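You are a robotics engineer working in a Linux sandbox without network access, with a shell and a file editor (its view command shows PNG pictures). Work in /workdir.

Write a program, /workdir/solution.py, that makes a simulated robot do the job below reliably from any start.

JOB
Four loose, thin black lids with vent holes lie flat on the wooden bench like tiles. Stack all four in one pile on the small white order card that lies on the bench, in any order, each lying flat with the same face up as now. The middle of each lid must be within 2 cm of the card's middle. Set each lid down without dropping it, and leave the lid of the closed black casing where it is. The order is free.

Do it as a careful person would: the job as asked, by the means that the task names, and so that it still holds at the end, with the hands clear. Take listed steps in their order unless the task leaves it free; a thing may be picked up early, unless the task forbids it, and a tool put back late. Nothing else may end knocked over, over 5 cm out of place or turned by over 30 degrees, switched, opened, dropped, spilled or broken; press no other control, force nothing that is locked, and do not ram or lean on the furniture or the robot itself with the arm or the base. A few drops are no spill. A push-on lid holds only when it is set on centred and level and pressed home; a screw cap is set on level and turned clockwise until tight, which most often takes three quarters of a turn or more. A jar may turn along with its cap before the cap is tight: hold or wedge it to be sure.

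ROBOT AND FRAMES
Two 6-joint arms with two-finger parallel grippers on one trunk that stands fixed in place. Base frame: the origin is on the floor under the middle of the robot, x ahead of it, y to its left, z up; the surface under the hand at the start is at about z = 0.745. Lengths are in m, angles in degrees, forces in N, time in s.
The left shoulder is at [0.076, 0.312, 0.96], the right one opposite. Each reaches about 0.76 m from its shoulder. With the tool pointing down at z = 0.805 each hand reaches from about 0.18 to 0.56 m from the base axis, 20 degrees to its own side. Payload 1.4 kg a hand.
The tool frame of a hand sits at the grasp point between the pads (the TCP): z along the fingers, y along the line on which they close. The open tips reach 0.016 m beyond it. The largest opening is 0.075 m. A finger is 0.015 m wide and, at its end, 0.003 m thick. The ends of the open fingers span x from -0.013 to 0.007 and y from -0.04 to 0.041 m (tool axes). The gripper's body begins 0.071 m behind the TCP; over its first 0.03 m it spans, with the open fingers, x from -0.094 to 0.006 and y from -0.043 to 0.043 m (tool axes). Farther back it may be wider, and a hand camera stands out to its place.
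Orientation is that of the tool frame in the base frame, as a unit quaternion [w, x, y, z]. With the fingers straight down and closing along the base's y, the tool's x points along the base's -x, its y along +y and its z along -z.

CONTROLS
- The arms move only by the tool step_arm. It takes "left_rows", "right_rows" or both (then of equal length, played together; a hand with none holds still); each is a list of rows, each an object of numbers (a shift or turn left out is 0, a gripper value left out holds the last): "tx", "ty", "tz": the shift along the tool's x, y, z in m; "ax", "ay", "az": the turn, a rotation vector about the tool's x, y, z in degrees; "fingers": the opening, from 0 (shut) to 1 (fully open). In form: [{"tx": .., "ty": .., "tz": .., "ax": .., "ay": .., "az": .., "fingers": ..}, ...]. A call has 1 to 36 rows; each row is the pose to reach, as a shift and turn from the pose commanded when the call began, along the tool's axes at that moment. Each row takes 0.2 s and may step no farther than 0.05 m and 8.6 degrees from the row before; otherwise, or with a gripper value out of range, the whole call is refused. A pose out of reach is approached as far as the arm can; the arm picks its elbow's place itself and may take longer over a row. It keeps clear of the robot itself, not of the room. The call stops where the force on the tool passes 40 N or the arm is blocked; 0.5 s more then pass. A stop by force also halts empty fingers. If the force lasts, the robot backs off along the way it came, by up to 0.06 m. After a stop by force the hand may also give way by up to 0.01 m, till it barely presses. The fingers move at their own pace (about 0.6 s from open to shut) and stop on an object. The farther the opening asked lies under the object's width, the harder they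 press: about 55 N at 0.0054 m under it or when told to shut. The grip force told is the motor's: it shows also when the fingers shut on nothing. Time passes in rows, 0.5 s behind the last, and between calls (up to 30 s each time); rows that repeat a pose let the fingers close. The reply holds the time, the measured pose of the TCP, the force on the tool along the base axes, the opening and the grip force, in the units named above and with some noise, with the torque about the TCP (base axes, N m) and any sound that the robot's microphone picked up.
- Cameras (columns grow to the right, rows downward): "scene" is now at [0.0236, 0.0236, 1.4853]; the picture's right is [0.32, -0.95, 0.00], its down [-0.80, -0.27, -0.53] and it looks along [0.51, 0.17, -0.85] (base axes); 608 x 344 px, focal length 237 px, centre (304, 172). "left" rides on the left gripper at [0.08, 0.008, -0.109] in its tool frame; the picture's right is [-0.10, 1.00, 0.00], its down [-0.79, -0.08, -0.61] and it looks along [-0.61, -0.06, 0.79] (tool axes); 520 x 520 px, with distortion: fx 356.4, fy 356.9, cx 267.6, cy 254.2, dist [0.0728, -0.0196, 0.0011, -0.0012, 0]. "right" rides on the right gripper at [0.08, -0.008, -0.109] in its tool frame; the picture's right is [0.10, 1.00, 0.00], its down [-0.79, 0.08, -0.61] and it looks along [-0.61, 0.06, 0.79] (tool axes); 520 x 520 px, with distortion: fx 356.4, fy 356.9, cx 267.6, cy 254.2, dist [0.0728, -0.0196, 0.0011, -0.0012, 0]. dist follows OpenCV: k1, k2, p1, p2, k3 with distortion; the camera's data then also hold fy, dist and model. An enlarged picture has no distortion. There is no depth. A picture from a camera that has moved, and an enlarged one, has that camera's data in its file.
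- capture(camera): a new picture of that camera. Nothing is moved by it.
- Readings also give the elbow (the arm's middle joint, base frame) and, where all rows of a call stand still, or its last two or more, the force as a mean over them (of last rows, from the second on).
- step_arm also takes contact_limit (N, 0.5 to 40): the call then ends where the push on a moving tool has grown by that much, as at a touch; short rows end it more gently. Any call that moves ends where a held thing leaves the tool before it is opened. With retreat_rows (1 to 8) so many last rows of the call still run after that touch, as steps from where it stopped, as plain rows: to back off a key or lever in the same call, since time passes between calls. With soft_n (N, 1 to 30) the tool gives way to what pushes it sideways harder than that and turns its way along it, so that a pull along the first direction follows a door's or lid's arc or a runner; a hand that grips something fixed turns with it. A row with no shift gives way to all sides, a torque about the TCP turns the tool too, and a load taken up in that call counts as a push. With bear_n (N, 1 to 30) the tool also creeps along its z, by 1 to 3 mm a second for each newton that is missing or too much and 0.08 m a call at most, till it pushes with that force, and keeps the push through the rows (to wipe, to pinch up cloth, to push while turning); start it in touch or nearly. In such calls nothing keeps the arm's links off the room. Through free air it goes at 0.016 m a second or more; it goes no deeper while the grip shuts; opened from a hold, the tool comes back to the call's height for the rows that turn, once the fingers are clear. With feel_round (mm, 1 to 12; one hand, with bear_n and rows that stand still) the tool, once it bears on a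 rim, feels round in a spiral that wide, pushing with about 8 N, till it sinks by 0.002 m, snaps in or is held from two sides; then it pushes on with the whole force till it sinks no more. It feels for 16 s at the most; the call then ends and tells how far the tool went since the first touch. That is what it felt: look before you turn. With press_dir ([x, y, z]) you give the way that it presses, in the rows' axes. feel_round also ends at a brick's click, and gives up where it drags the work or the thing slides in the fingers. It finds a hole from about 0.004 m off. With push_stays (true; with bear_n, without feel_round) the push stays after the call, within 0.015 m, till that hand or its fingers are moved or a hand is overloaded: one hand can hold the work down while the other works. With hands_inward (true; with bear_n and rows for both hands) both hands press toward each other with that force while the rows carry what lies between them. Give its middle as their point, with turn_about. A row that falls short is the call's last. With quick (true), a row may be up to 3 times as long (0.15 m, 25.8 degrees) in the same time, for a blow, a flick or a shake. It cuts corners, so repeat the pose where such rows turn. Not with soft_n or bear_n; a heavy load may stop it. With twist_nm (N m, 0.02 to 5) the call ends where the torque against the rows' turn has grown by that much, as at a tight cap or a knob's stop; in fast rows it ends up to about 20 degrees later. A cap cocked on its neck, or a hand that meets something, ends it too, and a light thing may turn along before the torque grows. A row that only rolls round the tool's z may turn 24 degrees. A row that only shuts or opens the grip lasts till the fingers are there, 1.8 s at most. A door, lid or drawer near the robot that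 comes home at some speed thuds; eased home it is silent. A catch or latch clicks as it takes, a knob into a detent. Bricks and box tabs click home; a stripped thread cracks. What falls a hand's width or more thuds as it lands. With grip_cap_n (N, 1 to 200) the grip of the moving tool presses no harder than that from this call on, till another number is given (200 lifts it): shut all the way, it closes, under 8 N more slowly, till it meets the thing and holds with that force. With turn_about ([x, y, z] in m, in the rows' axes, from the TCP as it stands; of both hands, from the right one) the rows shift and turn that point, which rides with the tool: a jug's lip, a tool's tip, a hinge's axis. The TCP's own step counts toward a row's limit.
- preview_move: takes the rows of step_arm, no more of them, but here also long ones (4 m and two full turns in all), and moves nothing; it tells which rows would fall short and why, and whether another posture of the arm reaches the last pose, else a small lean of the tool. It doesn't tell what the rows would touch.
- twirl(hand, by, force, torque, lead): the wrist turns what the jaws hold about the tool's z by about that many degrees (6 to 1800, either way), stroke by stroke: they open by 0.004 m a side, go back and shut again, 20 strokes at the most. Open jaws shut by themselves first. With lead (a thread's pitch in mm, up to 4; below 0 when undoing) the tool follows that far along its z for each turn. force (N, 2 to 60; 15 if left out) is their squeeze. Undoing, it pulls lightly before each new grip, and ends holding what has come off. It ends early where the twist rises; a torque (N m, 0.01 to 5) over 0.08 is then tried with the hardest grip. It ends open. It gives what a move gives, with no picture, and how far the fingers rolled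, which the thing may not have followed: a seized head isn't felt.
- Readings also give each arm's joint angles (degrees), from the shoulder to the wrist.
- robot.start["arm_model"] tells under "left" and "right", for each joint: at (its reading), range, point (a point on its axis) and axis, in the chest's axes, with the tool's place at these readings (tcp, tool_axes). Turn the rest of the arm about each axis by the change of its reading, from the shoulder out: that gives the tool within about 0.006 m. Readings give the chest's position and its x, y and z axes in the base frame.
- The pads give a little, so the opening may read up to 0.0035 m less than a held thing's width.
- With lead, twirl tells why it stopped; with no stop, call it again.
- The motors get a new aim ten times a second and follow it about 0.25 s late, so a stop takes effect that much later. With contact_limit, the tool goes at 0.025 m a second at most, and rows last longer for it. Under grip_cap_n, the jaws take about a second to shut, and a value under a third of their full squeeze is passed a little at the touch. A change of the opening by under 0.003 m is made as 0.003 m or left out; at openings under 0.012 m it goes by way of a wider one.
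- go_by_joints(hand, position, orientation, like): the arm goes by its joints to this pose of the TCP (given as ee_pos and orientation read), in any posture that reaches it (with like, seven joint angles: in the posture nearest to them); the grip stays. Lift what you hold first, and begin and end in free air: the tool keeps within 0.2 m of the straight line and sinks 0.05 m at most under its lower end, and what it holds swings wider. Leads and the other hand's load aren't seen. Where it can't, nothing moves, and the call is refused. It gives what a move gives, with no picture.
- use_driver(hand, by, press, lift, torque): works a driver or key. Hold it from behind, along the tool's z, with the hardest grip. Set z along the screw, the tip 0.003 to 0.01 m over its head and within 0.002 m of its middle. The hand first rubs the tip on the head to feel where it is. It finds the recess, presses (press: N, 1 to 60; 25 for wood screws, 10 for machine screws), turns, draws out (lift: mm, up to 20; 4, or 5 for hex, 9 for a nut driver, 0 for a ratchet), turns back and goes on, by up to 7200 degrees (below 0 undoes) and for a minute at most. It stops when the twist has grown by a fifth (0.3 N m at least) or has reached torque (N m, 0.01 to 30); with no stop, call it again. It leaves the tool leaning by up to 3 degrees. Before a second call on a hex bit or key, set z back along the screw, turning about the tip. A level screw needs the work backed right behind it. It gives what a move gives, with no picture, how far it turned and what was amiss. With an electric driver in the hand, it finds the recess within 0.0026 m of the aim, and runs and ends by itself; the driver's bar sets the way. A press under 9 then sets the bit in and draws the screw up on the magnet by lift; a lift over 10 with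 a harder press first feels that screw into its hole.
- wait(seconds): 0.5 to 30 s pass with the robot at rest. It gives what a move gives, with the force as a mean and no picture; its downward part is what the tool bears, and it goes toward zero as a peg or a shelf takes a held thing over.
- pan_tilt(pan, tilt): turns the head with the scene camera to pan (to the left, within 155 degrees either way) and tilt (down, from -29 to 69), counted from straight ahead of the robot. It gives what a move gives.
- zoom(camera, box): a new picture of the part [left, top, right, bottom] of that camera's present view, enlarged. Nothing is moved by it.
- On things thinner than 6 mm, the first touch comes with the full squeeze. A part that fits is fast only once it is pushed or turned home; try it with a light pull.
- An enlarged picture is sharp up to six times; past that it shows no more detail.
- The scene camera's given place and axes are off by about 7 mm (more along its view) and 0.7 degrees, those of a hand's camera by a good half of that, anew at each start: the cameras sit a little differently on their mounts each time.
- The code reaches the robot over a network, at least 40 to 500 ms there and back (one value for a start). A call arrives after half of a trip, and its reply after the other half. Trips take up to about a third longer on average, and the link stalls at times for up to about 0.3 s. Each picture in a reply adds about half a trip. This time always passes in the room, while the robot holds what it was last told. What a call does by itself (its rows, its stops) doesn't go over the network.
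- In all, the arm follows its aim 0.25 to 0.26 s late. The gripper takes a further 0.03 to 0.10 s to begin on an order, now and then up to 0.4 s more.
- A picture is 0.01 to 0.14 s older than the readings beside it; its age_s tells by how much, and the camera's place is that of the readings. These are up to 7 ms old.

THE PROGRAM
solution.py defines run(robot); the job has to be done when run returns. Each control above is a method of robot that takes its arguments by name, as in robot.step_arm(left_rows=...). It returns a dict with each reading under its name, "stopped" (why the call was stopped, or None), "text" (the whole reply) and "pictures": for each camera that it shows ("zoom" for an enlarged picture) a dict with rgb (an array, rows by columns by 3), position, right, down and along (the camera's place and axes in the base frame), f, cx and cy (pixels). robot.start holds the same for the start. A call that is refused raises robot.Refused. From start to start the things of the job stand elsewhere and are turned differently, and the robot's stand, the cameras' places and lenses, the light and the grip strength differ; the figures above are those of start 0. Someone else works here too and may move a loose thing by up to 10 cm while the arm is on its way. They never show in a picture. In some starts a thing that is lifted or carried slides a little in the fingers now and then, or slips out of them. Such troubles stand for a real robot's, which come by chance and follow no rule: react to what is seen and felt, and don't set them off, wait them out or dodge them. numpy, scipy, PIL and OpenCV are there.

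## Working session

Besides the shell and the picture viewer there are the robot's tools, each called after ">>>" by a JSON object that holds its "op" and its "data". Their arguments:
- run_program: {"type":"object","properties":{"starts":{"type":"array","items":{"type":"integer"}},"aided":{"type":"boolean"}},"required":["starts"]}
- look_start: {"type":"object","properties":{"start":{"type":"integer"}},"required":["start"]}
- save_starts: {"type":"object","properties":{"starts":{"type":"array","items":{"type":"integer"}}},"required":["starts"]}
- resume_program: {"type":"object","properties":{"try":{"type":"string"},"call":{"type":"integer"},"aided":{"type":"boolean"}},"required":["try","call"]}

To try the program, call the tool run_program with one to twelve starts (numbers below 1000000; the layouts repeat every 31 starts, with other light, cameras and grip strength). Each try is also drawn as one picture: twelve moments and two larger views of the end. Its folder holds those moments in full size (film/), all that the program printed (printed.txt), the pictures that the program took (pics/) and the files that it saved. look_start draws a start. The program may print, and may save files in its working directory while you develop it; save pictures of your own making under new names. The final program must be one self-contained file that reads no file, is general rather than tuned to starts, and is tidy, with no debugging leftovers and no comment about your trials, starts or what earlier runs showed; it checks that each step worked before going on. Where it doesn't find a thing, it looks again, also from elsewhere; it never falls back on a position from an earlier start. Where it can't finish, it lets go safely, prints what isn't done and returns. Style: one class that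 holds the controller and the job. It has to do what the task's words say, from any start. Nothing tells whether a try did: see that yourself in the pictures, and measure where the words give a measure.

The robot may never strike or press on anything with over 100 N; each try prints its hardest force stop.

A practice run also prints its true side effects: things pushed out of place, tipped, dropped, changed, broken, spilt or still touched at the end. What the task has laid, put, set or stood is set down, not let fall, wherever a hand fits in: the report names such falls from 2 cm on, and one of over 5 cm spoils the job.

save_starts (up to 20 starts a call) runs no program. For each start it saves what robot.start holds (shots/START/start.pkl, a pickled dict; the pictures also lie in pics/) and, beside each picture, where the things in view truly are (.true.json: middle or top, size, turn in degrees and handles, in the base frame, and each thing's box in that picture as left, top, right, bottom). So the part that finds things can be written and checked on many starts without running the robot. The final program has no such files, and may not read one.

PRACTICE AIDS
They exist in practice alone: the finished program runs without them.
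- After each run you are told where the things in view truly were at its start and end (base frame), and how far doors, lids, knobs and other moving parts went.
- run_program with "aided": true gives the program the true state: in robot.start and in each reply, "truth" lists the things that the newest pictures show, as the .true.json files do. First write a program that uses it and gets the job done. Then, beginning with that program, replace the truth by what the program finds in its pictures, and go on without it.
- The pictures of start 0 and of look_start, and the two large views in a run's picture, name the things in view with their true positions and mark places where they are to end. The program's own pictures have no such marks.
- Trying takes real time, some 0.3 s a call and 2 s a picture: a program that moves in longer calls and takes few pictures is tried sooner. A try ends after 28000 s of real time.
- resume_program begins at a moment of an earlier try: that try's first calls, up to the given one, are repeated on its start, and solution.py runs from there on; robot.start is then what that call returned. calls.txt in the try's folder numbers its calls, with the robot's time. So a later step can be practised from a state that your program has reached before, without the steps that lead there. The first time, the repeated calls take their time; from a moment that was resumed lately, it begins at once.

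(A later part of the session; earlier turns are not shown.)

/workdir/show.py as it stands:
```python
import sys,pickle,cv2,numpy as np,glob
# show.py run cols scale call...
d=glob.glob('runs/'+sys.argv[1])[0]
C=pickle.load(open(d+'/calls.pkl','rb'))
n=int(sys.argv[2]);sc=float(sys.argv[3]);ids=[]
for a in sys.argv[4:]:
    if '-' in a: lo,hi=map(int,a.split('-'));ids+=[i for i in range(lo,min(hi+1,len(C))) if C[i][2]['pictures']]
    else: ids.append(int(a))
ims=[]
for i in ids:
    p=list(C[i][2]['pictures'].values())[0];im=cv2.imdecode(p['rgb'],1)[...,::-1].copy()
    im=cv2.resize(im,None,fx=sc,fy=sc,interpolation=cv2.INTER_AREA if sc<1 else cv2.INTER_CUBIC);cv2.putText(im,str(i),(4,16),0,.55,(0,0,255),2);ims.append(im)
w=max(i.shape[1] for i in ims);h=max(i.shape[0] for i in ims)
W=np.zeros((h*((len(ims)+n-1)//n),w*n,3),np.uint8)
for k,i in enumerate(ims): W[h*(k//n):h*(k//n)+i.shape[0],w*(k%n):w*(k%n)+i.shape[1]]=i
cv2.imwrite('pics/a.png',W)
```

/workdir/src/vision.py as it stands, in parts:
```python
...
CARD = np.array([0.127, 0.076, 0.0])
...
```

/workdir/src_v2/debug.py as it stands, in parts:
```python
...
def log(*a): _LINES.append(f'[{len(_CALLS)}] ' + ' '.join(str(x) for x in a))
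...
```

>>> {"op": "run_program", "data": {"starts": [10,12,6,16,8,14,15,17,18,19]}}

```text
start 10: the program ran to its end; ended at 319 s after 201 calls; force stops 0; side effects: none; picture: runs/010_start10/film.png
truly, at the start (base frame, m): vented lid middle [0.582, 0.211, 0.747], turned -91.0 degrees; job card middle [0.435, 0.022, 0.745], turned 170.0 degrees; vented lid middle [0.511, 0.109, 0.747], turned -91.0 degrees; vented lid middle [0.431, -0.187, 0.747], turned -91.0 degrees; vented lid middle [0.456, -0.35, 0.747], turned -91.0 degrees
truly, at the end (base frame, m): vented lid middle [0.436, 0.017, 0.754], turned -136.0 degrees; job card middle [0.435, 0.022, 0.745], turned 170.0 degrees; vented lid middle [0.437, 0.017, 0.747], turned -136.0 degrees; vented lid middle [0.433, 0.022, 0.75], turned -136.0 degrees; vented lid middle [0.434, 0.023, 0.757], turned -136.0 degrees
truly, parts that move: parts scale tare button slides from 0 (shut) to 2 (open) mm: -0 at the start, -0 to -0 on the way, -0 at the end; top tool cabinet drawer slides from 0 (shut) to 335 (open) mm: 0 at the start, 0 to 0 on the way, 0 at the end; press power switch turns from -12 (shut) to 12 (open) degrees: -12 at the start, -12 to -12 on the way, -12 at the end
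Trouble: the card is not where the scene camera saw it.
All four lids are stacked on the card.

start 12: the program ran to its end; ended at 327 s after 229 calls; force stops 0; side effects: none; picture: runs/010_start12/film.png
truly, at the start (base frame, m): vented lid middle [0.532, 0.323, 0.747], turned -90.0 degrees; job card middle [0.411, 0.022, 0.745], turned -5.0 degrees; vented lid middle [0.547, 0.106, 0.747], turned -90.0 degrees; vented lid middle [0.403, -0.166, 0.747], turned -90.0 degrees; vented lid middle [0.501, -0.411, 0.747], turned -90.0 degrees; small casing middle [0.706, 0.109, 0.768], turned -86.0 degrees; prepared casing middle [0.707, 0.264, 0.768], turned 3.0 degrees; small casing middle [0.715, 0.009, 0.768], turned -99.0 degrees; rough large casing middle [0.714, -0.361, 0.785], turned 93.0 degrees
truly, at the end (base frame, m): vented lid middle [0.412, 0.024, 0.754], turned -131.0 degrees; job card middle [0.41, 0.021, 0.745], turned -5.0 degrees; vented lid middle [0.41, 0.022, 0.747], turned -129.0 degrees; vented lid middle [0.413, 0.023, 0.75], turned -129.0 degrees; vented lid middle [0.412, 0.019, 0.757], turned -130.0 degrees
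truly, parts that move: parts scale tare button slides from 0 (shut) to 2 (open) mm: -0 at the start, -0 to -0 on the way, -0 at the end; top tool cabinet drawer slides from 0 (shut) to 335 (open) mm: 0 at the start, 0 to 0 on the way, 0 at the end; press power switch turns from -12 (shut) to 12 (open) degrees: -12 at the start, -12 to -12 on the way, -12 at the end; second tool cabinet drawer slides from 0 (shut) to 335 (open) mm: 0 at the start, 0 to 0 on the way, 0 at the end
All four lids are stacked on the card.

start 6: the program ran to its end; ended at 201 s after 158 calls; force stops 0; side effects: none; picture: runs/010_start6/film.png
truly, at the start (base frame, m): vented lid middle [0.473, 0.336, 0.747], turned -86.0 degrees; job card middle [0.424, 0.092, 0.745], turned 178.0 degrees; vented lid middle [0.438, 0.214, 0.747], turned -86.0 degrees; vented lid middle [0.369, -0.134, 0.747], turned -86.0 degrees; vented lid middle [0.413, -0.32, 0.747], turned -86.0 degrees; prepared casing middle [0.628, 0.537, 0.768], turned 2.0 degrees; rough large casing middle [0.695, -0.236, 0.785], turned 97.0 degrees; prepared casing middle [0.643, 0.388, 0.768], turned 7.0 degrees
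truly, at the end (base frame, m): vented lid middle [0.434, 0.081, 0.754], turned -57.0 degrees; job card middle [0.424, 0.092, 0.745], turned 178.0 degrees; vented lid middle [0.424, 0.093, 0.747], turned -59.0 degrees; vented lid middle [0.425, 0.093, 0.75], turned -60.0 degrees; vented lid middle [0.423, 0.089, 0.757], turned -57.0 degrees
truly, parts that move: top tool cabinet drawer slides from 0 (shut) to 335 (open) mm: 0 at the start, 0 to 0 on the way, 0 at the end; press power switch turns from -12 (shut) to 12 (open) degrees: -12 at the start, -12 to -12 on the way, -12 at the end
All four lids are stacked on the card.

start 16: the program ran to its end; ended at 311 s after 228 calls; force stops 0; side effects: none; picture: runs/010_start16/film.png
truly, at the start (base frame, m): vented lid middle [0.58, 0.319, 0.747], turned -85.0 degrees; job card middle [0.516, 0.08, 0.745], turned 5.0 degrees; vented lid middle [0.483, 0.166, 0.747], turned -85.0 degrees; vented lid middle [0.476, -0.141, 0.747], turned -85.0 degrees; vented lid middle [0.481, -0.277, 0.747], turned -85.0 degrees; prepared casing middle [0.681, 0.532, 0.768], turned 3.0 degrees; rough large casing middle [0.767, -0.239, 0.785], turned 98.0 degrees; top tool cabinet drawer middle [0.488, 0.57, 0.525], slid to 0.0 (shut 0.0, open 0.335); parts scale middle [0.655, 0.77, 0.754], turned -85.0 degrees
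truly, at the end (base frame, m): vented lid middle [0.514, 0.082, 0.754], turned -53.0 degrees; job card middle [0.516, 0.08, 0.745], turned 5.0 degrees; vented lid middle [0.514, 0.081, 0.747], turned -51.0 degrees; vented lid middle [0.52, 0.084, 0.75], turned -51.0 degrees; vented lid middle [0.514, 0.08, 0.757], turned -52.0 degrees
truly, parts that move: top tool cabinet drawer slides from 0 (shut) to 335 (open) mm: 0 at the start, 0 to 0 on the way, 0 at the end; press power switch turns from -12 (shut) to 12 (open) degrees: -12 at the start, -12 to -12 on the way, -12 at the end; parts scale tare button slides from 0 (shut) to 2 (open) mm: -0 at the start, -0 to -0 on the way, -0 at the end
All four lids are stacked on the card.

start 8: the program ran to its end; ended at 263 s after 171 calls; force stops 0; side effects: none; picture: runs/010_start8/film.png
truly, at the start (base frame, m): vented lid middle [0.413, 0.224, 0.747], turned -91.0 degrees; job card middle [0.467, -0.006, 0.745], turned -102.0 degrees; vented lid middle [0.389, 0.155, 0.747], turned -91.0 degrees; vented lid middle [0.388, -0.195, 0.747], turned -91.0 degrees; vented lid middle [0.376, -0.414, 0.747], turned -91.0 degrees; parts scale tare button middle [0.609, 0.615, 0.764], slid to -0.0 (shut 0.0, open 0.002); prepared casing middle [0.696, 0.428, 0.768], turned -3.0 degrees; first brass insert of the left prepared casing middle [0.72, 0.467, 0.76], slid to 0.0 (shut 0.0, open 0.005); parts scale middle [0.696, 0.669, 0.754], turned -91.0 degrees
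truly, at the end (base frame, m): vented lid middle [0.465, -0.007, 0.757], turned -89.0 degrees; job card middle [0.467, -0.006, 0.745], turned -102.0 degrees; vented lid middle [0.465, -0.008, 0.754], turned -89.0 degrees; vented lid middle [0.47, -0.002, 0.747], turned -89.0 degrees; vented lid middle [0.467, -0.004, 0.75], turned -89.0 degrees
truly, parts that move: parts scale tare button slides from 0 (shut) to 2 (open) mm: -0 at the start, -0 to -0 on the way, -0 at the end; first brass insert of the left prepared casing slides from 0 (shut) to 5 (open) mm: 0 at the start, 0 to 0 on the way, 0 at the end; top tool cabinet drawer slides from 0 (shut) to 335 (open) mm: 0 at the start, 0 to 0 on the way, 0 at the end; press power switch turns from -12 (shut) to 12 (open) degrees: -12 at the start, -12 to -12 on the way, -12 at the end
All four lids are stacked on the card.

start 14: the program ran to its end; ended at 258 s after 183 calls; force stops 0; side effects: none; picture: runs/010_start14/film.png
truly, at the start (base frame, m): vented lid middle [0.497, 0.176, 0.747], turned -96.0 degrees; job card middle [0.463, -0.068, 0.745], turned -125.0 degrees; vented lid middle [0.483, 0.049, 0.747], turned -96.0 degrees; vented lid middle [0.394, -0.187, 0.747], turned -96.0 degrees; vented lid middle [0.385, -0.42, 0.747], turned -96.0 degrees; rough large casing middle [0.673, -0.392, 0.785], turned 87.0 degrees; sanding block middle [0.624, -0.568, 0.76], turned -11.0 degrees; prepared casing middle [0.732, 0.381, 0.768], turned -8.0 degrees; top tool cabinet drawer middle [0.549, 0.454, 0.525], slid to 0.0 (shut 0.0, open 0.335)
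truly, at the end (base frame, m): vented lid middle [0.462, -0.069, 0.754], turned -90.0 degrees; job card middle [0.463, -0.068, 0.745], turned -126.0 degrees; vented lid middle [0.463, -0.068, 0.747], turned -91.0 degrees; vented lid middle [0.464, -0.067, 0.75], turned -90.0 degrees; vented lid middle [0.462, -0.066, 0.757], turned -90.0 degrees
truly, parts that move: top tool cabinet drawer slides from 0 (shut) to 335 (open) mm: 0 at the start, 0 to 0 on the way, 0 at the end; parts scale tare button slides from 0 (shut) to 2 (open) mm: -0 at the start, -0 to -0 on the way, -0 at the end; press power switch turns from -12 (shut) to 12 (open) degrees: -12 at the start, -12 to -12 on the way, -12 at the end
All four lids are stacked on the card.

start 15: the program ran to its end; ended at 204 s after 153 calls; force stops 0; side effects: none; picture: runs/010_start15/film.png
truly, at the start (base frame, m): vented lid middle [0.549, 0.26, 0.747], turned -96.0 degrees; job card middle [0.45, -0.05, 0.745], turned 126.0 degrees; vented lid middle [0.507, 0.065, 0.747], turned -96.0 degrees; vented lid middle [0.46, -0.197, 0.747], turned -96.0 degrees; vented lid middle [0.331, -0.447, 0.747], turned -96.0 degrees; rough large casing middle [0.642, -0.397, 0.785], turned 87.0 degrees
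truly, at the end (base frame, m): vented lid middle [0.449, -0.051, 0.754], turned -101.0 degrees; job card middle [0.45, -0.05, 0.745], turned 126.0 degrees; vented lid middle [0.449, -0.054, 0.747], turned -102.0 degrees; vented lid middle [0.449, -0.051, 0.75], turned -102.0 degrees; vented lid middle [0.451, -0.047, 0.757], turned -102.0 degrees
truly, parts that move: parts scale tare button slides from 0 (shut) to 2 (open) mm: -0 at the start, -0 to -0 on the way, -0 at the end; top tool cabinet drawer slides from 0 (shut) to 335 (open) mm: 0 at the start, 0 to 0 on the way, 0 at the end; press power switch turns from -12 (shut) to 12 (open) degrees: -12 at the start, -12 to -12 on the way, -12 at the end; second tool cabinet drawer slides from 0 (shut) to 335 (open) mm: 0 at the start, 0 to 0 on the way, 0 at the end
All four lids are stacked on the card.

start 17: the program ran to its end; ended at 219 s after 175 calls; force stops 1, the hardest at 40 N; side effects: none; picture: runs/010_start17/film.png
truly, at the start (base frame, m): vented lid middle [0.492, 0.291, 0.747], turned -91.0 degrees; job card middle [0.367, 0.07, 0.745], turned 147.0 degrees; vented lid middle [0.368, 0.18, 0.747], turned -91.0 degrees; vented lid middle [0.457, -0.139, 0.747], turned -91.0 degrees; vented lid middle [0.353, -0.287, 0.747], turned -91.0 degrees; small casing middle [0.669, 0.06, 0.768], turned -100.0 degrees; rough large casing middle [0.665, -0.311, 0.785], turned 92.0 degrees
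truly, at the end (base frame, m): vented lid middle [0.364, 0.067, 0.754], turned -95.0 degrees; job card middle [0.367, 0.07, 0.745], turned 147.0 degrees; vented lid middle [0.368, 0.072, 0.747], turned -92.0 degrees; vented lid middle [0.367, 0.081, 0.75], turned -91.0 degrees; vented lid middle [0.368, 0.07, 0.757], turned -91.0 degrees; parts scale tare button middle [0.572, 0.651, 0.764], slid to -0.0 (shut 0.0, open 0.002)
truly, parts that move: parts scale tare button slides from 0 (shut) to 2 (open) mm: -0 at the start, -0 to -0 on the way, -0 at the end; top tool cabinet drawer slides from 0 (shut) to 335 (open) mm: 0 at the start, 0 to 0 on the way, 0 at the end; press power switch turns from -12 (shut) to 12 (open) degrees: -12 at the start, -12 to -12 on the way, -12 at the end; second tool cabinet drawer slides from 0 (shut) to 335 (open) mm: 0 at the start, 0 to 0 on the way, 0 at the end
Trouble: the left hand stopped: stopped in row 5 (left hand): the force on the tool passed its limit at 40 N (the readings are from after the stop); the commanded pose is now the measured one.
Not done: only 3 of the four lids are known to be stacked on the card.

start 18: the program ran to its end; ended at 225 s after 158 calls; force stops 0; side effects: none; picture: runs/010_start18/film.png
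truly, at the start (base frame, m): vented lid middle [0.515, 0.223, 0.747], turned -90.0 degrees; job card middle [0.466, 0.019, 0.745], turned 135.0 degrees; vented lid middle [0.462, 0.145, 0.747], turned -90.0 degrees; vented lid middle [0.494, -0.165, 0.747], turned -90.0 degrees; vented lid middle [0.474, -0.27, 0.747], turned -90.0 degrees
truly, at the end (base frame, m): vented lid middle [0.468, 0.015, 0.754], turned -89.0 degrees; job card middle [0.466, 0.019, 0.745], turned 135.0 degrees; vented lid middle [0.466, 0.017, 0.747], turned -89.0 degrees; vented lid middle [0.468, 0.017, 0.75], turned -89.0 degrees; vented lid middle [0.469, 0.018, 0.757], turned -90.0 degrees
truly, parts that move: parts scale tare button slides from 0 (shut) to 2 (open) mm: -0 at the start, -0 to -0 on the way, -0 at the end; top tool cabinet drawer slides from 0 (shut) to 335 (open) mm: 0 at the start, 0 to 0 on the way, 0 at the end; press power switch turns from -12 (shut) to 12 (open) degrees: -12 at the start, -12 to -12 on the way, -12 at the end
All four lids are stacked on the card.

start 19: the program ran to its end; ended at 250 s after 180 calls; force stops 0; side effects: none; picture: runs/010_start19/film.png
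truly, at the start (base frame, m): vented lid middle [0.511, 0.335, 0.747], turned -87.0 degrees; job card middle [0.388, 0.119, 0.745], turned 106.0 degrees; vented lid middle [0.426, 0.247, 0.747], turned -87.0 degrees; vented lid middle [0.502, -0.012, 0.747], turned -87.0 degrees; vented lid middle [0.458, -0.156, 0.747], turned -87.0 degrees; prepared casing middle [0.667, 0.383, 0.768], turned 6.0 degrees; small casing middle [0.675, 0.228, 0.768], turned -83.0 degrees; small casing middle [0.69, 0.129, 0.768], turned -96.0 degrees; prepared casing middle [0.655, 0.532, 0.768], turned 1.0 degrees; first brass insert of the left prepared casing middle [0.676, 0.573, 0.76], slid to 0.0 (shut 0.0, open 0.005)
truly, at the end (base frame, m): vented lid middle [0.39, 0.117, 0.754], turned -90.0 degrees; job card middle [0.388, 0.119, 0.745], turned 105.0 degrees; vented lid middle [0.389, 0.118, 0.747], turned -90.0 degrees; vented lid middle [0.388, 0.123, 0.75], turned -90.0 degrees; vented lid middle [0.385, 0.119, 0.757], turned -89.0 degrees
truly, parts that move: first brass insert of the left prepared casing slides from 0 (shut) to 5 (open) mm: 0 at the start, 0 to 0 on the way, 0 at the end; top tool cabinet drawer slides from 0 (shut) to 335 (open) mm: 0 at the start, 0 to 0 on the way, 0 at the end; press power switch turns from -12 (shut) to 12 (open) degrees: -12 at the start, -12 to -12 on the way, -12 at the end
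All four lids are stacked on the card.
```

```bash
cd /workdir && cat > lg.sh <<'E'
#!/bin/bash
# lg.sh run [pattern] [from] [to]
awk -v a=${3:-0} -v b=${4:-9999} '{n=substr($1,2)+0; if(n>=a&&n<=b)print}' runs/$1/log.txt | grep -E "${2:-survey|TRANS|SLIDE|PRINT|CARD}" | cut -c1-${W:-170}
E
chmod +x lg.sh; for s in 10 12 16; do echo == $s; ./lg.sh 010_start$s; done; echo == 6; ./lg.sh 010_start6 'survey|CARD|held|card |over|CONTACT' 80 125; echo == 17;  ./lg.sh 010_start17
```

```text
== 10
[4] survey 0 (433 33 -9) ['(581 223 -0)', '(431 -176 -1)', '(456 -339 -0)', '(510 120 -0)']
[8] CARD (0.1 -21.5 3.9 | -5.1 0.3 1.6)
[8] TRANSFER left (510 120 -0) (433 33 -45)
[33] PRINT Trouble: the card is not where the scene camera saw it.
[47] survey 0 (433 33 -9) ['(431 -176 -0)', '(581 223 -0)', '(456 -339 -0)', '(511 113 -1)']
[49] CARD (-0.3 -22.2 4.0 | -5.2 0.3 1.5)
[49] TRANSFER left (511 113 -1) (433 33 -45)
[87] survey 0 (433 33 -9) ['(431 -176 -0)', '(581 223 -0)', '(456 -339 -0)', '(437 27 -45)']
[91] CARD (0.3 -9.4 1.4 | 0.0 1.3 -1.4)
[91] TRANSFER right (431 -176 -0) (433 33 -45)
[124] survey 0 (434 33 -9) ['(435 31 -46)', '(581 223 -0)', '(456 -339 -0)']
[126] CARD (-0.9 -22.4 5.7 | -5.3 0.3 0.9)
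[126] TRANSFER left (581 223 -0) (434 33 -46)
[162] survey 0 (433 33 -9) ['(435 31 -46)', '(456 -339 -0)']
[164] CARD (0.3 -9.4 1.4 | 0.3 1.4 -1.3)
[164] TRANSFER right (456 -339 -0) (433 33 -46)
[201] survey 0 (433 33 -9) ['(435 31 -46)']
[201] PRINT All four lids are stacked on the card.
== 12
[4] survey 0 (405 29 -4) ['(524 330 -0)', '(498 -403 0)', '(541 114 -0)', '(399 -159 0)']
[8] CARD (5.8 -14.9 4.7 | -2.8 -1.0 4.6)
[8] TRANSFER left (541 114 -0) (405 29 -39)
[49] survey 0 (405 29 -4) ['(524 330 -0)', '(498 -403 0)', '(399 -159 0)', '(406 29 -39)']
[53] CARD (5.5 -0.6 1.8 | 0.1 -1.4 2.6)
[53] TRANSFER right (399 -159 0) (405 29 -39)
[86] survey 0 (405 29 -4) ['(524 330 -0)', '(407 29 -39)', '(498 -403 0)']
[88] CARD (4.4 -15.9 2.4 | -2.4 -1.1 4.8)
[88] TRANSFER left (524 330 -0) (405 29 -39)
[126] survey 0 (405 29 -4) ['(408 29 -39)', '(498 -403 0)']
[128] CARD (5.9 -0.8 1.2 | -0.6 -1.7 2.6)
[128] TRANSFER right (498 -403 0) (405 29 -39)
[168] survey 0 (405 29 -4) ['(417 40 -44)', '(407 28 -39)']
[168] SLIDE left (417 40 -44) (512 95 -44)
[190] survey 0 (405 29 -4) ['(408 29 -39)', '(495 84 -39)']
[192] CARD (4.3 -15.4 3.2 | -2.8 -1.3 4.6)
[192] TRANSFER left (495 84 -39) (405 29 -39)
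[229] survey 0 (405 28 -5) ['(408 29 -39)']
[229] PRINT All four lids are stacked on the card.
== 16
[4] survey 0 (540 78 5) ['(507 -288 5)', '(606 322 6)', '(507 167 5)', '(501 -148 5)']
[8] CARD (-26.2 4.9 -1.0 | 0.0 1.5 -1.1)
[8] TRANSFER left (507 167 5) (540 78 39)
[40] survey 0 (540 78 5) ['(507 -288 5)', '(606 322 6)', '(540 79 38)', '(501 -148 5)']
[44] CARD (-22.4 3.4 -3.1 | -1.4 0.7 1.2)
[44] TRANSFER right (501 -148 5) (540 78 38)
[83] survey 0 (541 78 4) ['(507 -288 5)', '(606 322 6)', '(540 78 38)']
[85] CARD (-27.0 4.1 -1.7 | 0.2 1.5 -0.3)
[85] TRANSFER left (606 322 6) (541 78 38)
[121] survey 0 (540 78 4) ['(507 -288 5)', '(539 79 38)', '(552 80 38)']
[123] CARD (-22.2 3.6 -3.3 | -1.3 0.6 1.2)
[123] TRANSFER right (507 -288 5) (540 78 38)
[165] survey 0 (539 78 5) ['(555 90 38)', '(539 79 38)']
[165] SLIDE left (555 90 38) (555 215 38)
[193] survey 0 (540 78 4) ['(546 207 37)', '(549 85 38)']
[195] CARD (-27.0 2.0 2.3 | -1.4 -0.8 -1.0)
[195] TRANSFER left (546 207 37) (540 78 38)
[228] survey 0 (540 78 4) ['(549 85 38)']
[228] PRINT All four lids are stacked on the card.
== 6
[81] CARD (4.8 6.5 0.7 | 1.5 -0.6 -4.5)
[95] CONTACT left lean 2 steps 3 (1.0 0.8 0.2 | -0.1 -0.3 0.1)
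[100] held (0.0 -0.0 -0.0 | 0.0 0.0 -0.0) [0.   1.   0.19 0.15]
[100] card (-1.5 1.1 -0.7 | -0.1 -0.1 -0.1) [0.32 0.   0.25 0.28] True
[100] over (3.5 -0.3 23.0 | -0.2 -0.0 -0.0)
[102] held (0.0 -0.0 -0.0 | 0.0 0.0 -0.0) [0.   1.   0.19 0.15]
[102] card (-0.2 -5.2 -0.5 | 23.9 4.8 1.4) [0.29 0.   0.17 0.28] True
[102] over (8.5 10.4 14.3 | -22.9 8.9 -1.3)
[104] held (-5.3 -0.0 -0.0 | -0.0 0.0 0.0) [0. 1. 0. 0.]
[104] card (-0.7 -2.4 -0.5 | -0.2 -5.3 -1.8) [0.32 0.   0.   0.28] True
[104] over (-1.8 2.7 14.9 | -2.3 6.9 1.7)
[106] held (-9.0 0.0 -0.0 | -0.0 0.0 0.0) [0.   0.65 0.   0.  ]
[106] card (-16.6 -5.5 12.7 | -3.6 -26.6 -14.6) [0.09 0.   0.02 0.22] False
[106] over (-9.7 0.1 11.5 | -0.4 1.5 0.4)
[108] held (-0.3 0.0 -0.0 | -0.0 0.0 0.0) [0.   0.55 0.   0.  ]
[108] card (-9.9 -12.6 25.8 | -0.5 -20.5 -10.8) [0.06 0.   0.02 0.22] False
[108] over (-5.8 0.7 10.5 | -0.2 1.0 0.0)
[110] held (-0.9 -0.0 -0.0 | -0.0 0.0 0.0) [0.   0.55 0.   0.  ]
[110] card (3.2 -9.8 20.2 | 0.2 2.9 1.8) [0.18 0.   0.03 0.23] False
[110] over (-3.2 0.3 9.6 | -0.3 0.4 -0.3)
[120] survey 0 (420 84 -2) ['(412 -326 4)', '(430 76 33)', '(423 85 31)']
[122] CARD (3.3 10.9 5.6 | -0.4 -0.5 -0.8)
== 17
[4] survey 0 (365 81 -33) ['(493 303 -1)', '(454 -128 -1)', '(368 191 -1)', '(350 -273 -1)']
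[8] CARD (14.9 -14.0 2.3 | 2.1 -2.7 2.0)
[8] TRANSFER left (368 191 -1) (365 81 -3)
[44] survey 0 (365 81 -33) ['(493 303 -1)', '(454 -128 -1)', '(366 81 -3)', '(350 -273 -1)']
[48] CARD (11.8 -12.7 1.6 | -2.0 0.4 0.9)
[48] TRANSFER right (454 -128 -1) (365 81 -3)
[83] survey 0 (365 81 -33) ['(493 303 -1)', '(367 80 -2)', '(350 -273 -1)']
[85] CARD (15.5 -15.1 3.1 | 2.4 -3.2 2.1)
[85] TRANSFER left (493 303 -1) (365 81 -2)
[122] PRINT Trouble: the left hand stopped: stopped in row 5 (left hand): the force on the tool passed its limit at 40 N (the readings are from after the stop); the comma
[133] survey 0 (366 81 -34) ['(350 -273 -1)', '(367 92 -1)', '(366 79 -5)']
[135] CARD (12.0 -13.0 1.5 | -1.9 0.3 0.9)
[135] TRANSFER right (350 -273 -1) (366 81 -1)
[169] survey 0 (366 81 -34) ['(368 92 -1)', '(367 78 -5)']
[171] survey 20 (360 80 -34) ['(363 90 -1)', '(361 77 -5)']
[173] survey -20 (371 80 -33) ['(373 91 -1)', '(377 78 -4)']
[175] survey 0 (366 80 -34) ['(367 92 -1)', '(367 78 -5)']
[175] PRINT Not done: only 3 of the four lids are known to be stacked on the card.
```

```bash
cd /workdir && echo == 10; ./lg.sh 010_start10 'card |over' 25 80;  echo == 12; ./lg.sh 010_start12 'held|card |over' 140 168; echo == 16; ./lg.sh 010_start16 'held|card |over' 100 165; echo == 17;  ./lg.sh 010_start17 . 106 131
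```

```text
== 10
[32] card (-0.9 1.8 -1.4 | -0.2 0.1 0.0) [0.29 0.06 0.32 0.37] False
[33] PRINT Trouble: the card is not where the scene camera saw it.
[70] card (-0.2 2.5 -1.0 | -0.2 0.0 0.2) [0.38 0.03 0.28 0.43] False
[70] over (-0.8 0.1 13.1 | 0.1 0.9 0.5)
[72] card (-0.1 2.4 -0.8 | -0.4 -0.2 0.2) [0.41 0.06 0.3  0.43] False
[72] over (-0.4 0.5 13.4 | 0.2 0.3 -0.1)
[74] card (-0.1 3.2 -1.1 | -0.4 -0.2 0.2) [0.35 0.06 0.28 0.45] False
[74] over (0.4 -0.1 10.2 | -0.2 -0.2 -0.1)
== 12
[148] held (0.0 -0.0 -0.0 | -0.0 0.0 0.0) [0.   1.   0.12 0.24]
[148] card (-1.0 2.7 7.4 | -0.2 10.4 -5.0) [0.   0.   0.28 0.12] True
[148] over (1.4 -4.3 15.5 | 6.3 -8.5 5.2)
[150] held (0.0 0.0 -0.0 | -0.0 0.0 0.0) [0.   1.   0.12 0.24]
[150] card (-0.0 -1.3 0.7 | -0.1 -0.1 -0.5) [0.  0.  0.3 0. ] True
[150] over (-2.3 0.7 11.9 | 1.6 -1.9 1.8)
[152] held (0.0 0.0 -0.0 | -0.0 0.0 0.0) [0.   1.   0.12 0.24]
[152] card (0.0 0.0 -0.0 | 0.0 -0.0 -0.2) [0.   0.   0.28 0.  ] True
[152] over (-1.3 0.2 7.8 | 0.1 -0.7 0.9)
== 16
[105] held (0.1 0.0 -0.0 | 0.0 0.0 -0.0) [0.   1.   0.27 0.15]
[105] card (0.5 0.4 1.0 | -0.2 -0.2 -0.1) [0.32 0.06 0.27 0.27] True
[105] over (-0.3 1.0 22.9 | 0.1 0.1 0.1)
[107] held (-0.1 0.0 -0.0 | 0.0 0.0 -0.0) [0.   1.   0.27 0.15]
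[107] card (0.4 -0.3 -1.4 | 1.9 0.0 0.1) [0.41 0.   0.33 0.3 ] True
[107] over (-1.0 1.7 16.7 | -1.2 1.2 -0.1)
[109] held (0.0 0.0 -0.0 | 0.0 0.0 -0.0) [0.   1.   0.27 0.15]
[109] card (0.1 0.1 1.6 | -1.8 0.1 0.0) [0.53 0.   0.22 0.35] True
[109] over (-0.5 -0.6 8.1 | 0.8 -1.0 -0.2)
[144] held (0.7 0.0 0.0 | 0.0 -0.0 0.0) [0.   0.29 0.   0.29]
[144] card (0.6 0.5 2.8 | 4.3 -1.2 1.6) [0.47 0.09 0.1  0.08] True
[144] over (0.6 -1.3 21.5 | -3.0 3.5 -2.2)
[146] held (-4.2 -0.0 -0.0 | -0.0 0.0 -0.0) [0.   0.94 0.08 0.08]
[146] card (2.0 -0.7 -0.2 | -4.1 1.2 -1.9) [0.47 0.26 0.45 0.13] True
[146] over (-7.1 4.7 3.8 | 2.3 -2.0 1.7)
[148] held (-0.1 -0.0 -0.0 | -0.0 0.0 -0.0) [0.   0.13 0.   0.1 ]
[148] card (-1.5 0.9 -0.4 | -1.5 0.4 -0.4) [0.47 0.18 0.18 0.07] True
[148] over (1.0 -2.0 19.9 | 1.7 -3.0 1.2)
[150] held (-0.0 -0.0 -0.0 | -0.0 0.0 -0.0) [0.   0.94 0.12 0.08]
[150] card (-0.5 1.0 0.5 | 1.4 -0.4 0.7) [0.5  0.18 0.3  0.25] True
[150] over (-2.0 -3.3 6.5 | -0.7 0.9 -0.2)
[152] held (0.0 -0.0 -0.0 | -0.0 0.0 -0.0) [0.   0.9  0.15 0.07]
[152] card (-0.1 0.3 0.1 | 0.0 0.1 0.0) [0.44 0.21 0.28 0.25] True
[152] over (0.4 -2.7 5.8 | -0.6 0.4 -0.1)
[154] held (-0.0 -0.0 -0.0 | -0.0 0.0 0.0) [0.   0.9  0.17 0.07]
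[154] card (-0.1 -0.0 0.0 | 0.0 0.0 0.0) [0.47 0.24 0.32 0.23] True
[154] over (0.4 -1.2 5.8 | -0.3 0.3 -0.2)
== 17
[106] held (0.1 0.0 -0.0 | 0.0 0.0 0.0) [0.   1.   0.24 0.12]
[106] card (-0.5 -2.0 -1.9 | 0.7 0.2 0.0) [0.26 0.   0.23 0.25] True
[106] over (0.7 5.1 18.0 | -0.6 0.9 0.1)
[107]    . l 130.5 at (364.4 59.2 770.8 | 0.9 -6.5 -0.3) lag [-2.7 -0.7 -4.3] F [0.2, -0.5, 0.0] w 0.0664 52.5  
[108] held (0.0 0.0 -0.0 | 0.0 0.0 0.0) [0.   1.   0.19 0.12]
[108] card (-0.1 -0.2 0.3 | -0.3 -0.1 0.0) [0.32 0.   0.1  0.32] True
[108] over (0.7 0.9 17.3 | 0.2 -0.2 -0.2)
[109]    . l 131.6 at (365.9 57.3 766.6 | 0.7 -6.8 -0.2) lag [-0.9  1.5 -3.5] F [-1.8, 2.0, 1.1] w 0.0664 52.3  
[110] held (0.0 0.0 -0.0 | 0.0 0.0 0.0) [0.   1.   0.19 0.12]
[110] card (-1.3 -5.3 1.3 | 17.2 7.6 2.4) [0.32 0.   0.1  0.32] True
[110] over (6.9 8.1 9.3 | -18.6 1.9 -2.5)
[111]    . l 133.4 at (363.1 49.6 761.5 | 14.7 -8.1 2.3) lag [-3.8 -5.6 -1.1] F [-3.6, 3.9, 1.2] w 0.0664 52.2  
[112] held (-0.0 -0.0 -0.0 | -0.0 0.0 -0.0) [0.   1.   0.24 0.12]
[112] card (-0.5 1.9 -15.4 | 0.4 -12.8 -3.3) [0.38 0.   0.02 0.37] True
[112] over (8.2 -4.8 21.7 | 1.7 11.7 3.6)
[113]    . l 134.9 at (365.1 47.3 757.9 | 12.6 -17.9 -0.8) lag [ 3.  -1.9 -0.2] F [2.6, -3.3, 5.9] w 0.0664 52.1  
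[114] held (-12.4 0.0 -0.0 | -0.0 0.0 0.0) [0.   0.55 0.   0.  ]
[114] card (4.1 2.8 -5.1 | -0.9 5.1 3.0) [0.29 0.   0.03 0.35] True
[114] over (1.7 -7.6 24.3 | -2.4 -3.2 -1.2)
[115]    . l 136.2 at (366.2 49.5 756.9 | 13.5 -16.6 -0.8) lag [ 7.  -6.9 11. ] F [-4.0, 0.9, 9.6] w 0.0664 52.1  
[116] held (-10.8 0.0 -0.0 | -0.0 0.0 0.0) [0.   0.52 0.   0.  ]
[116] card (-1.0 0.9 -0.7 | -0.1 -1.2 -0.6) [0.26 0.   0.03 0.33] True
[116] over (3.3 -7.6 23.1 | -0.8 -1.0 -0.8)
[117]    . l 137.6 at (366.1 50.0 755.2 | 12.6 -15.9 -0.6) lag [  5.6 -16.1  20.8] F [-1.6, -4.9, 14.2] w 0.0664 51.7  
[118]    . l 139.2 at (367.5 50.2 753.9 | 12.6 -16.0 -0.5) lag [  7.3 -25.4  30.3] F [-4.8, 1.5, 18.9] w 0.0664 51.8  
[119]    . l 140.7 at (367.7 50.1 753.1 | 12.8 -15.7 -0.5) lag [  7.5 -25.6  41.5] F [-4.9, -0.4, 24.8] w 0.0664 51.4  
[120]    . l 142.3 at (367.5 50.3 750.9 | 13.1 -15.4 -0.7) lag [  7.3 -25.4  51.4] F [-6.9, 0.5, 30.2] w 0.0664 51.4  
[121]    . l 143.9 at (367.1 51.2 747.6 | 13.5 -14.9 -1.7) lag [  6.9 -24.5  60. ] F [-7.5, 3.4, 33.4] w 0.0664 52.1  
[122]    . l 145.3 at (361.2 54.2 756.6 | 14.2 -13.4 -3.1) lag [  1.  -21.4  81. ] F [-1.0, 0.4, 3.9] w 0.0664 52.3 stopped in row 5 (left hand): the force on the tool pa
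[122] PRINT Trouble: the left hand stopped: stopped in row 5 (left hand): the force on the tool passed its limit at 40 N (the readings are from after the stop); the comma
[123]    . l 146.3 at (362.2 53.2 756.1 | 13.9 -13.5 -3.1) lag [ 0.9 -1.1 -0.5] F [-4.2, 3.2, 5.4] w 0.0664 51.3  
[124]    . l 147.2 at (362.2 53.1 756.0 | 13.9 -13.5 -3.1) lag [ 0.9 -1.2  2.4] F [-0.2, 0.5, 6.9] w 0.0664 52.1  
[125]    . l 148.2 at (362.0 52.9 755.8 | 13.9 -13.5 -3.1) lag [ 0.7 -1.4  5.2] F [-3.0, 2.3, 8.9] w 0.0664 51.6  
[126]    . l 149.4 at (362.1 53.3 755.7 | 13.9 -13.6 -3.2) lag [ 0.9 -1.   8.1] F [-3.7, 1.9, 9.3] w 0.0664 51.8  
[127]    . l 150.6 at (362.3 53.2 756.4 | 13.9 -13.6 -3.2) lag [ 1.1 -1.1 11.8] F [-4.1, 2.8, 6.2] w 0.0664 51.7  
[128]    . l 151.9 at (362.5 56.5 757.8 | 14.9 -13.7 -3.6) lag [0.5 3.3 5.2] F [-2.1, 2.1, 7.4] w 0.0745 0.1  
[129]    . l 153.5 at (364.3 55.9 778.8 | 14.9 -14.1 -3.3) lag [ 2.2  2.7 26.2] F [-0.5, -0.2, -2.3] w 0.075 0.1  
[130]    . l 154.5 at (365.7 55.4 778.7 | 14.9 -14.5 -3.1) lag [  3.1  -1.1 -15.4] F [-0.1, -0.5, -1.3] w 0.075 0.0  
[131]    . l 156.1 at (366.4 55.9 826.9 | 15.0 -14.8 -2.9) lag [ 2.1  0.  32.8] F [0.0, 0.5, -1.9] w 0.075 0.1  
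```

```bash
cd /workdir && ./lg.sh 010_start16 '    \.' 106 120;  ./lg.sh 010_start16 '    \.' 143 163; python3 show.py 010_start16 4 .75 101 105 109 123 144 146 154 167
```

```text
[106]    . l 141.7 at (511.2 79.0 767.2 | 5.5 -12.0 37.2) lag [-0.3  0.3 -3.7] F [-5.6, 4.6, 0.7] w 0.0664 43.3  
[108]    . l 143.0 at (512.7 78.2 760.1 | 6.3 -13.0 36.9) lag [ 0.8 -0.  -2.1] F [-5.4, 3.2, 0.4] w 0.0664 42.8  
[110]    . l 144.7 at (515.5 77.0 755.0 | 6.1 -13.3 37.0) lag [ 2.3 -0.8 -0.1] F [-0.2, 1.0, 1.4] w 0.0664 43.0  
[111]    . l 145.7 at (515.4 76.9 752.9 | 6.1 -13.2 37.0) lag [ 2.2 -0.9  5.8] F [1.0, -0.4, 2.8] w 0.0664 43.1  
[112]    . l 146.8 at (515.9 76.9 752.6 | 6.1 -13.3 37.1) lag [ 2.6 -0.9  8.5] F [1.3, -0.1, 2.3] w 0.0664 43.4  
[113]    . l 147.8 at (516.1 76.9 751.4 | 6.0 -13.3 37.0) lag [ 2.8 -1.  10.3] F [-7.1, 3.3, 3.6] w 0.0664 43.0  
[114]    . l 148.8 at (516.1 76.7 751.5 | 6.0 -13.3 37.1) lag [ 2.8 -1.2 13.4] F [2.6, 0.3, 4.4] w 0.0664 43.6  
[115]    . l 150.3 at (516.3 76.9 752.1 | 5.8 -13.3 37.1) lag [ 3.  -0.9 17. ] F [1.3, -0.1, 2.3] w 0.0664 43.3  
[116]    . l 151.7 at (516.4 77.2 752.1 | 5.8 -13.3 37.1) lag [0.3 0.6 3.6] F [1.8, -0.2, 0.9] w 0.075 0.1  
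[117]    . l 153.4 at (513.5 78.8 780.0 | 6.5 -12.7 36.9) lag [-2.5  2.1 31.4] F [0.8, 0.5, -1.8] w 0.075 0.0  
[118]    . l 154.4 at (510.8 80.3 783.3 | 7.0 -12.3 36.9) lag [-5.6  3.  -6. ] F [-0.9, 0.3, -1.3] w 0.075 0.2  
[119]    . l 156.1 at (510.8 80.4 838.1 | 6.9 -12.3 36.9) lag [-2.8  1.7 48.8] F [10.2, -5.7, 0.8] w 0.075 0.1  
[120]    . l 160.9 at (200.6 548.2 979.4 | 0.2 -0.2 0.3) lag [-310.2  468.   140.1] F [-1.3, -3.8, -1.5] w 0.075 0.1  
[143]    . r 194.7 at (519.6 78.3 776.2 | 10.8 -32.8 37.8) lag [ 32.4 353.8   5.1] F [-6.0, -5.3, 0.9] w 0.0664 43.0  
[145]    . r 196.0 at (515.0 82.1 758.5 | 14.6 -33.9 38.9) lag [ -2.8   1.9 -13.3] F [4.9, 5.1, -1.3] w 0.0664 42.7  
[147]    . r 197.3 at (524.3 83.9 774.0 | 12.6 -34.3 38.5) lag [7.6 2.9 9.8] F [-4.8, -4.5, 1.7] w 0.0664 43.2  
[149]    . r 198.7 at (522.2 80.9 761.1 | 10.0 -32.1 38.4) lag [-1.4 -0.9 -6.3] F [-4.6, -3.5, 1.2] w 0.0664 43.2  
[151]    . r 200.0 at (523.3 83.3 760.5 | 10.4 -32.6 38.4) lag [1.5 1.5 3.6] F [-0.9, -0.8, 0.4] w 0.0664 43.0  
[153]    . r 201.3 at (522.6 84.6 760.5 | 10.8 -32.6 38.4) lag [ 1.2 -0.3  3.2] F [1.0, 1.2, 1.0] w 0.0664 42.8  
[155]    . r 202.8 at (522.8 85.7 759.6 | 10.8 -32.9 38.3) lag [ 3.1 -0.7  1.3] F [-0.7, -2.0, 1.2] w 0.0664 42.6  
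[156]    . r 204.0 at (523.1 86.2 756.1 | 11.0 -33.0 38.3) lag [ 3.4 -0.2  3.6] F [-1.3, -1.3, 1.2] w 0.0664 43.3  
[157]    . r 205.1 at (524.3 87.7 755.4 | 11.1 -33.3 38.3) lag [4.6 1.3 8. ] F [1.1, 0.4, 1.4] w 0.0664 43.0  
[158]    . r 206.1 at (524.9 88.5 754.7 | 11.3 -33.8 38.2) lag [ 5.2  2.1 10.3] F [-5.1, -4.0, 3.2] w 0.0664 42.7  
[159]    . r 207.4 at (526.7 88.4 755.4 | 11.3 -34.2 38.1) lag [ 7.  2. 14.] F [2.7, 1.1, 0.4] w 0.0664 42.6  
[160]    . r 208.8 at (526.9 88.6 755.9 | 11.3 -34.2 38.1) lag [2.  0.1 4.1] F [-0.5, -0.5, 0.4] w 0.075 0.0  
[161]    . r 210.4 at (524.3 85.9 774.6 | 10.9 -33.1 38.2) lag [-0.7 -2.6 22.8] F [1.4, 0.7, -2.4] w 0.075 0.0  
[162]    . r 211.5 at (521.3 83.1 775.7 | 10.5 -32.0 38.3) lag [ -5.6  -5.5 -12. ] F [-0.6, -0.6, -2.0] w 0.075 0.0  
[163]    . r 213.1 at (518.8 80.5 825.0 | 10.2 -30.9 38.5) lag [-5.5 -5.4 37.3] F [-1.8, -0.7, -2.8] w 0.075 0.1  Traceback (most recent call last):
  File "/workdir/show.py", line 11, in <module>
    p=list(C[i][2]['pictures'].values())[0];im=cv2.imdecode(p['rgb'],1)[...,::-1].copy()
      ~~~~~~~~~~~~~~~~~~~~~~~~~~~~~~~~~~^^^
IndexError: list index out of range
```

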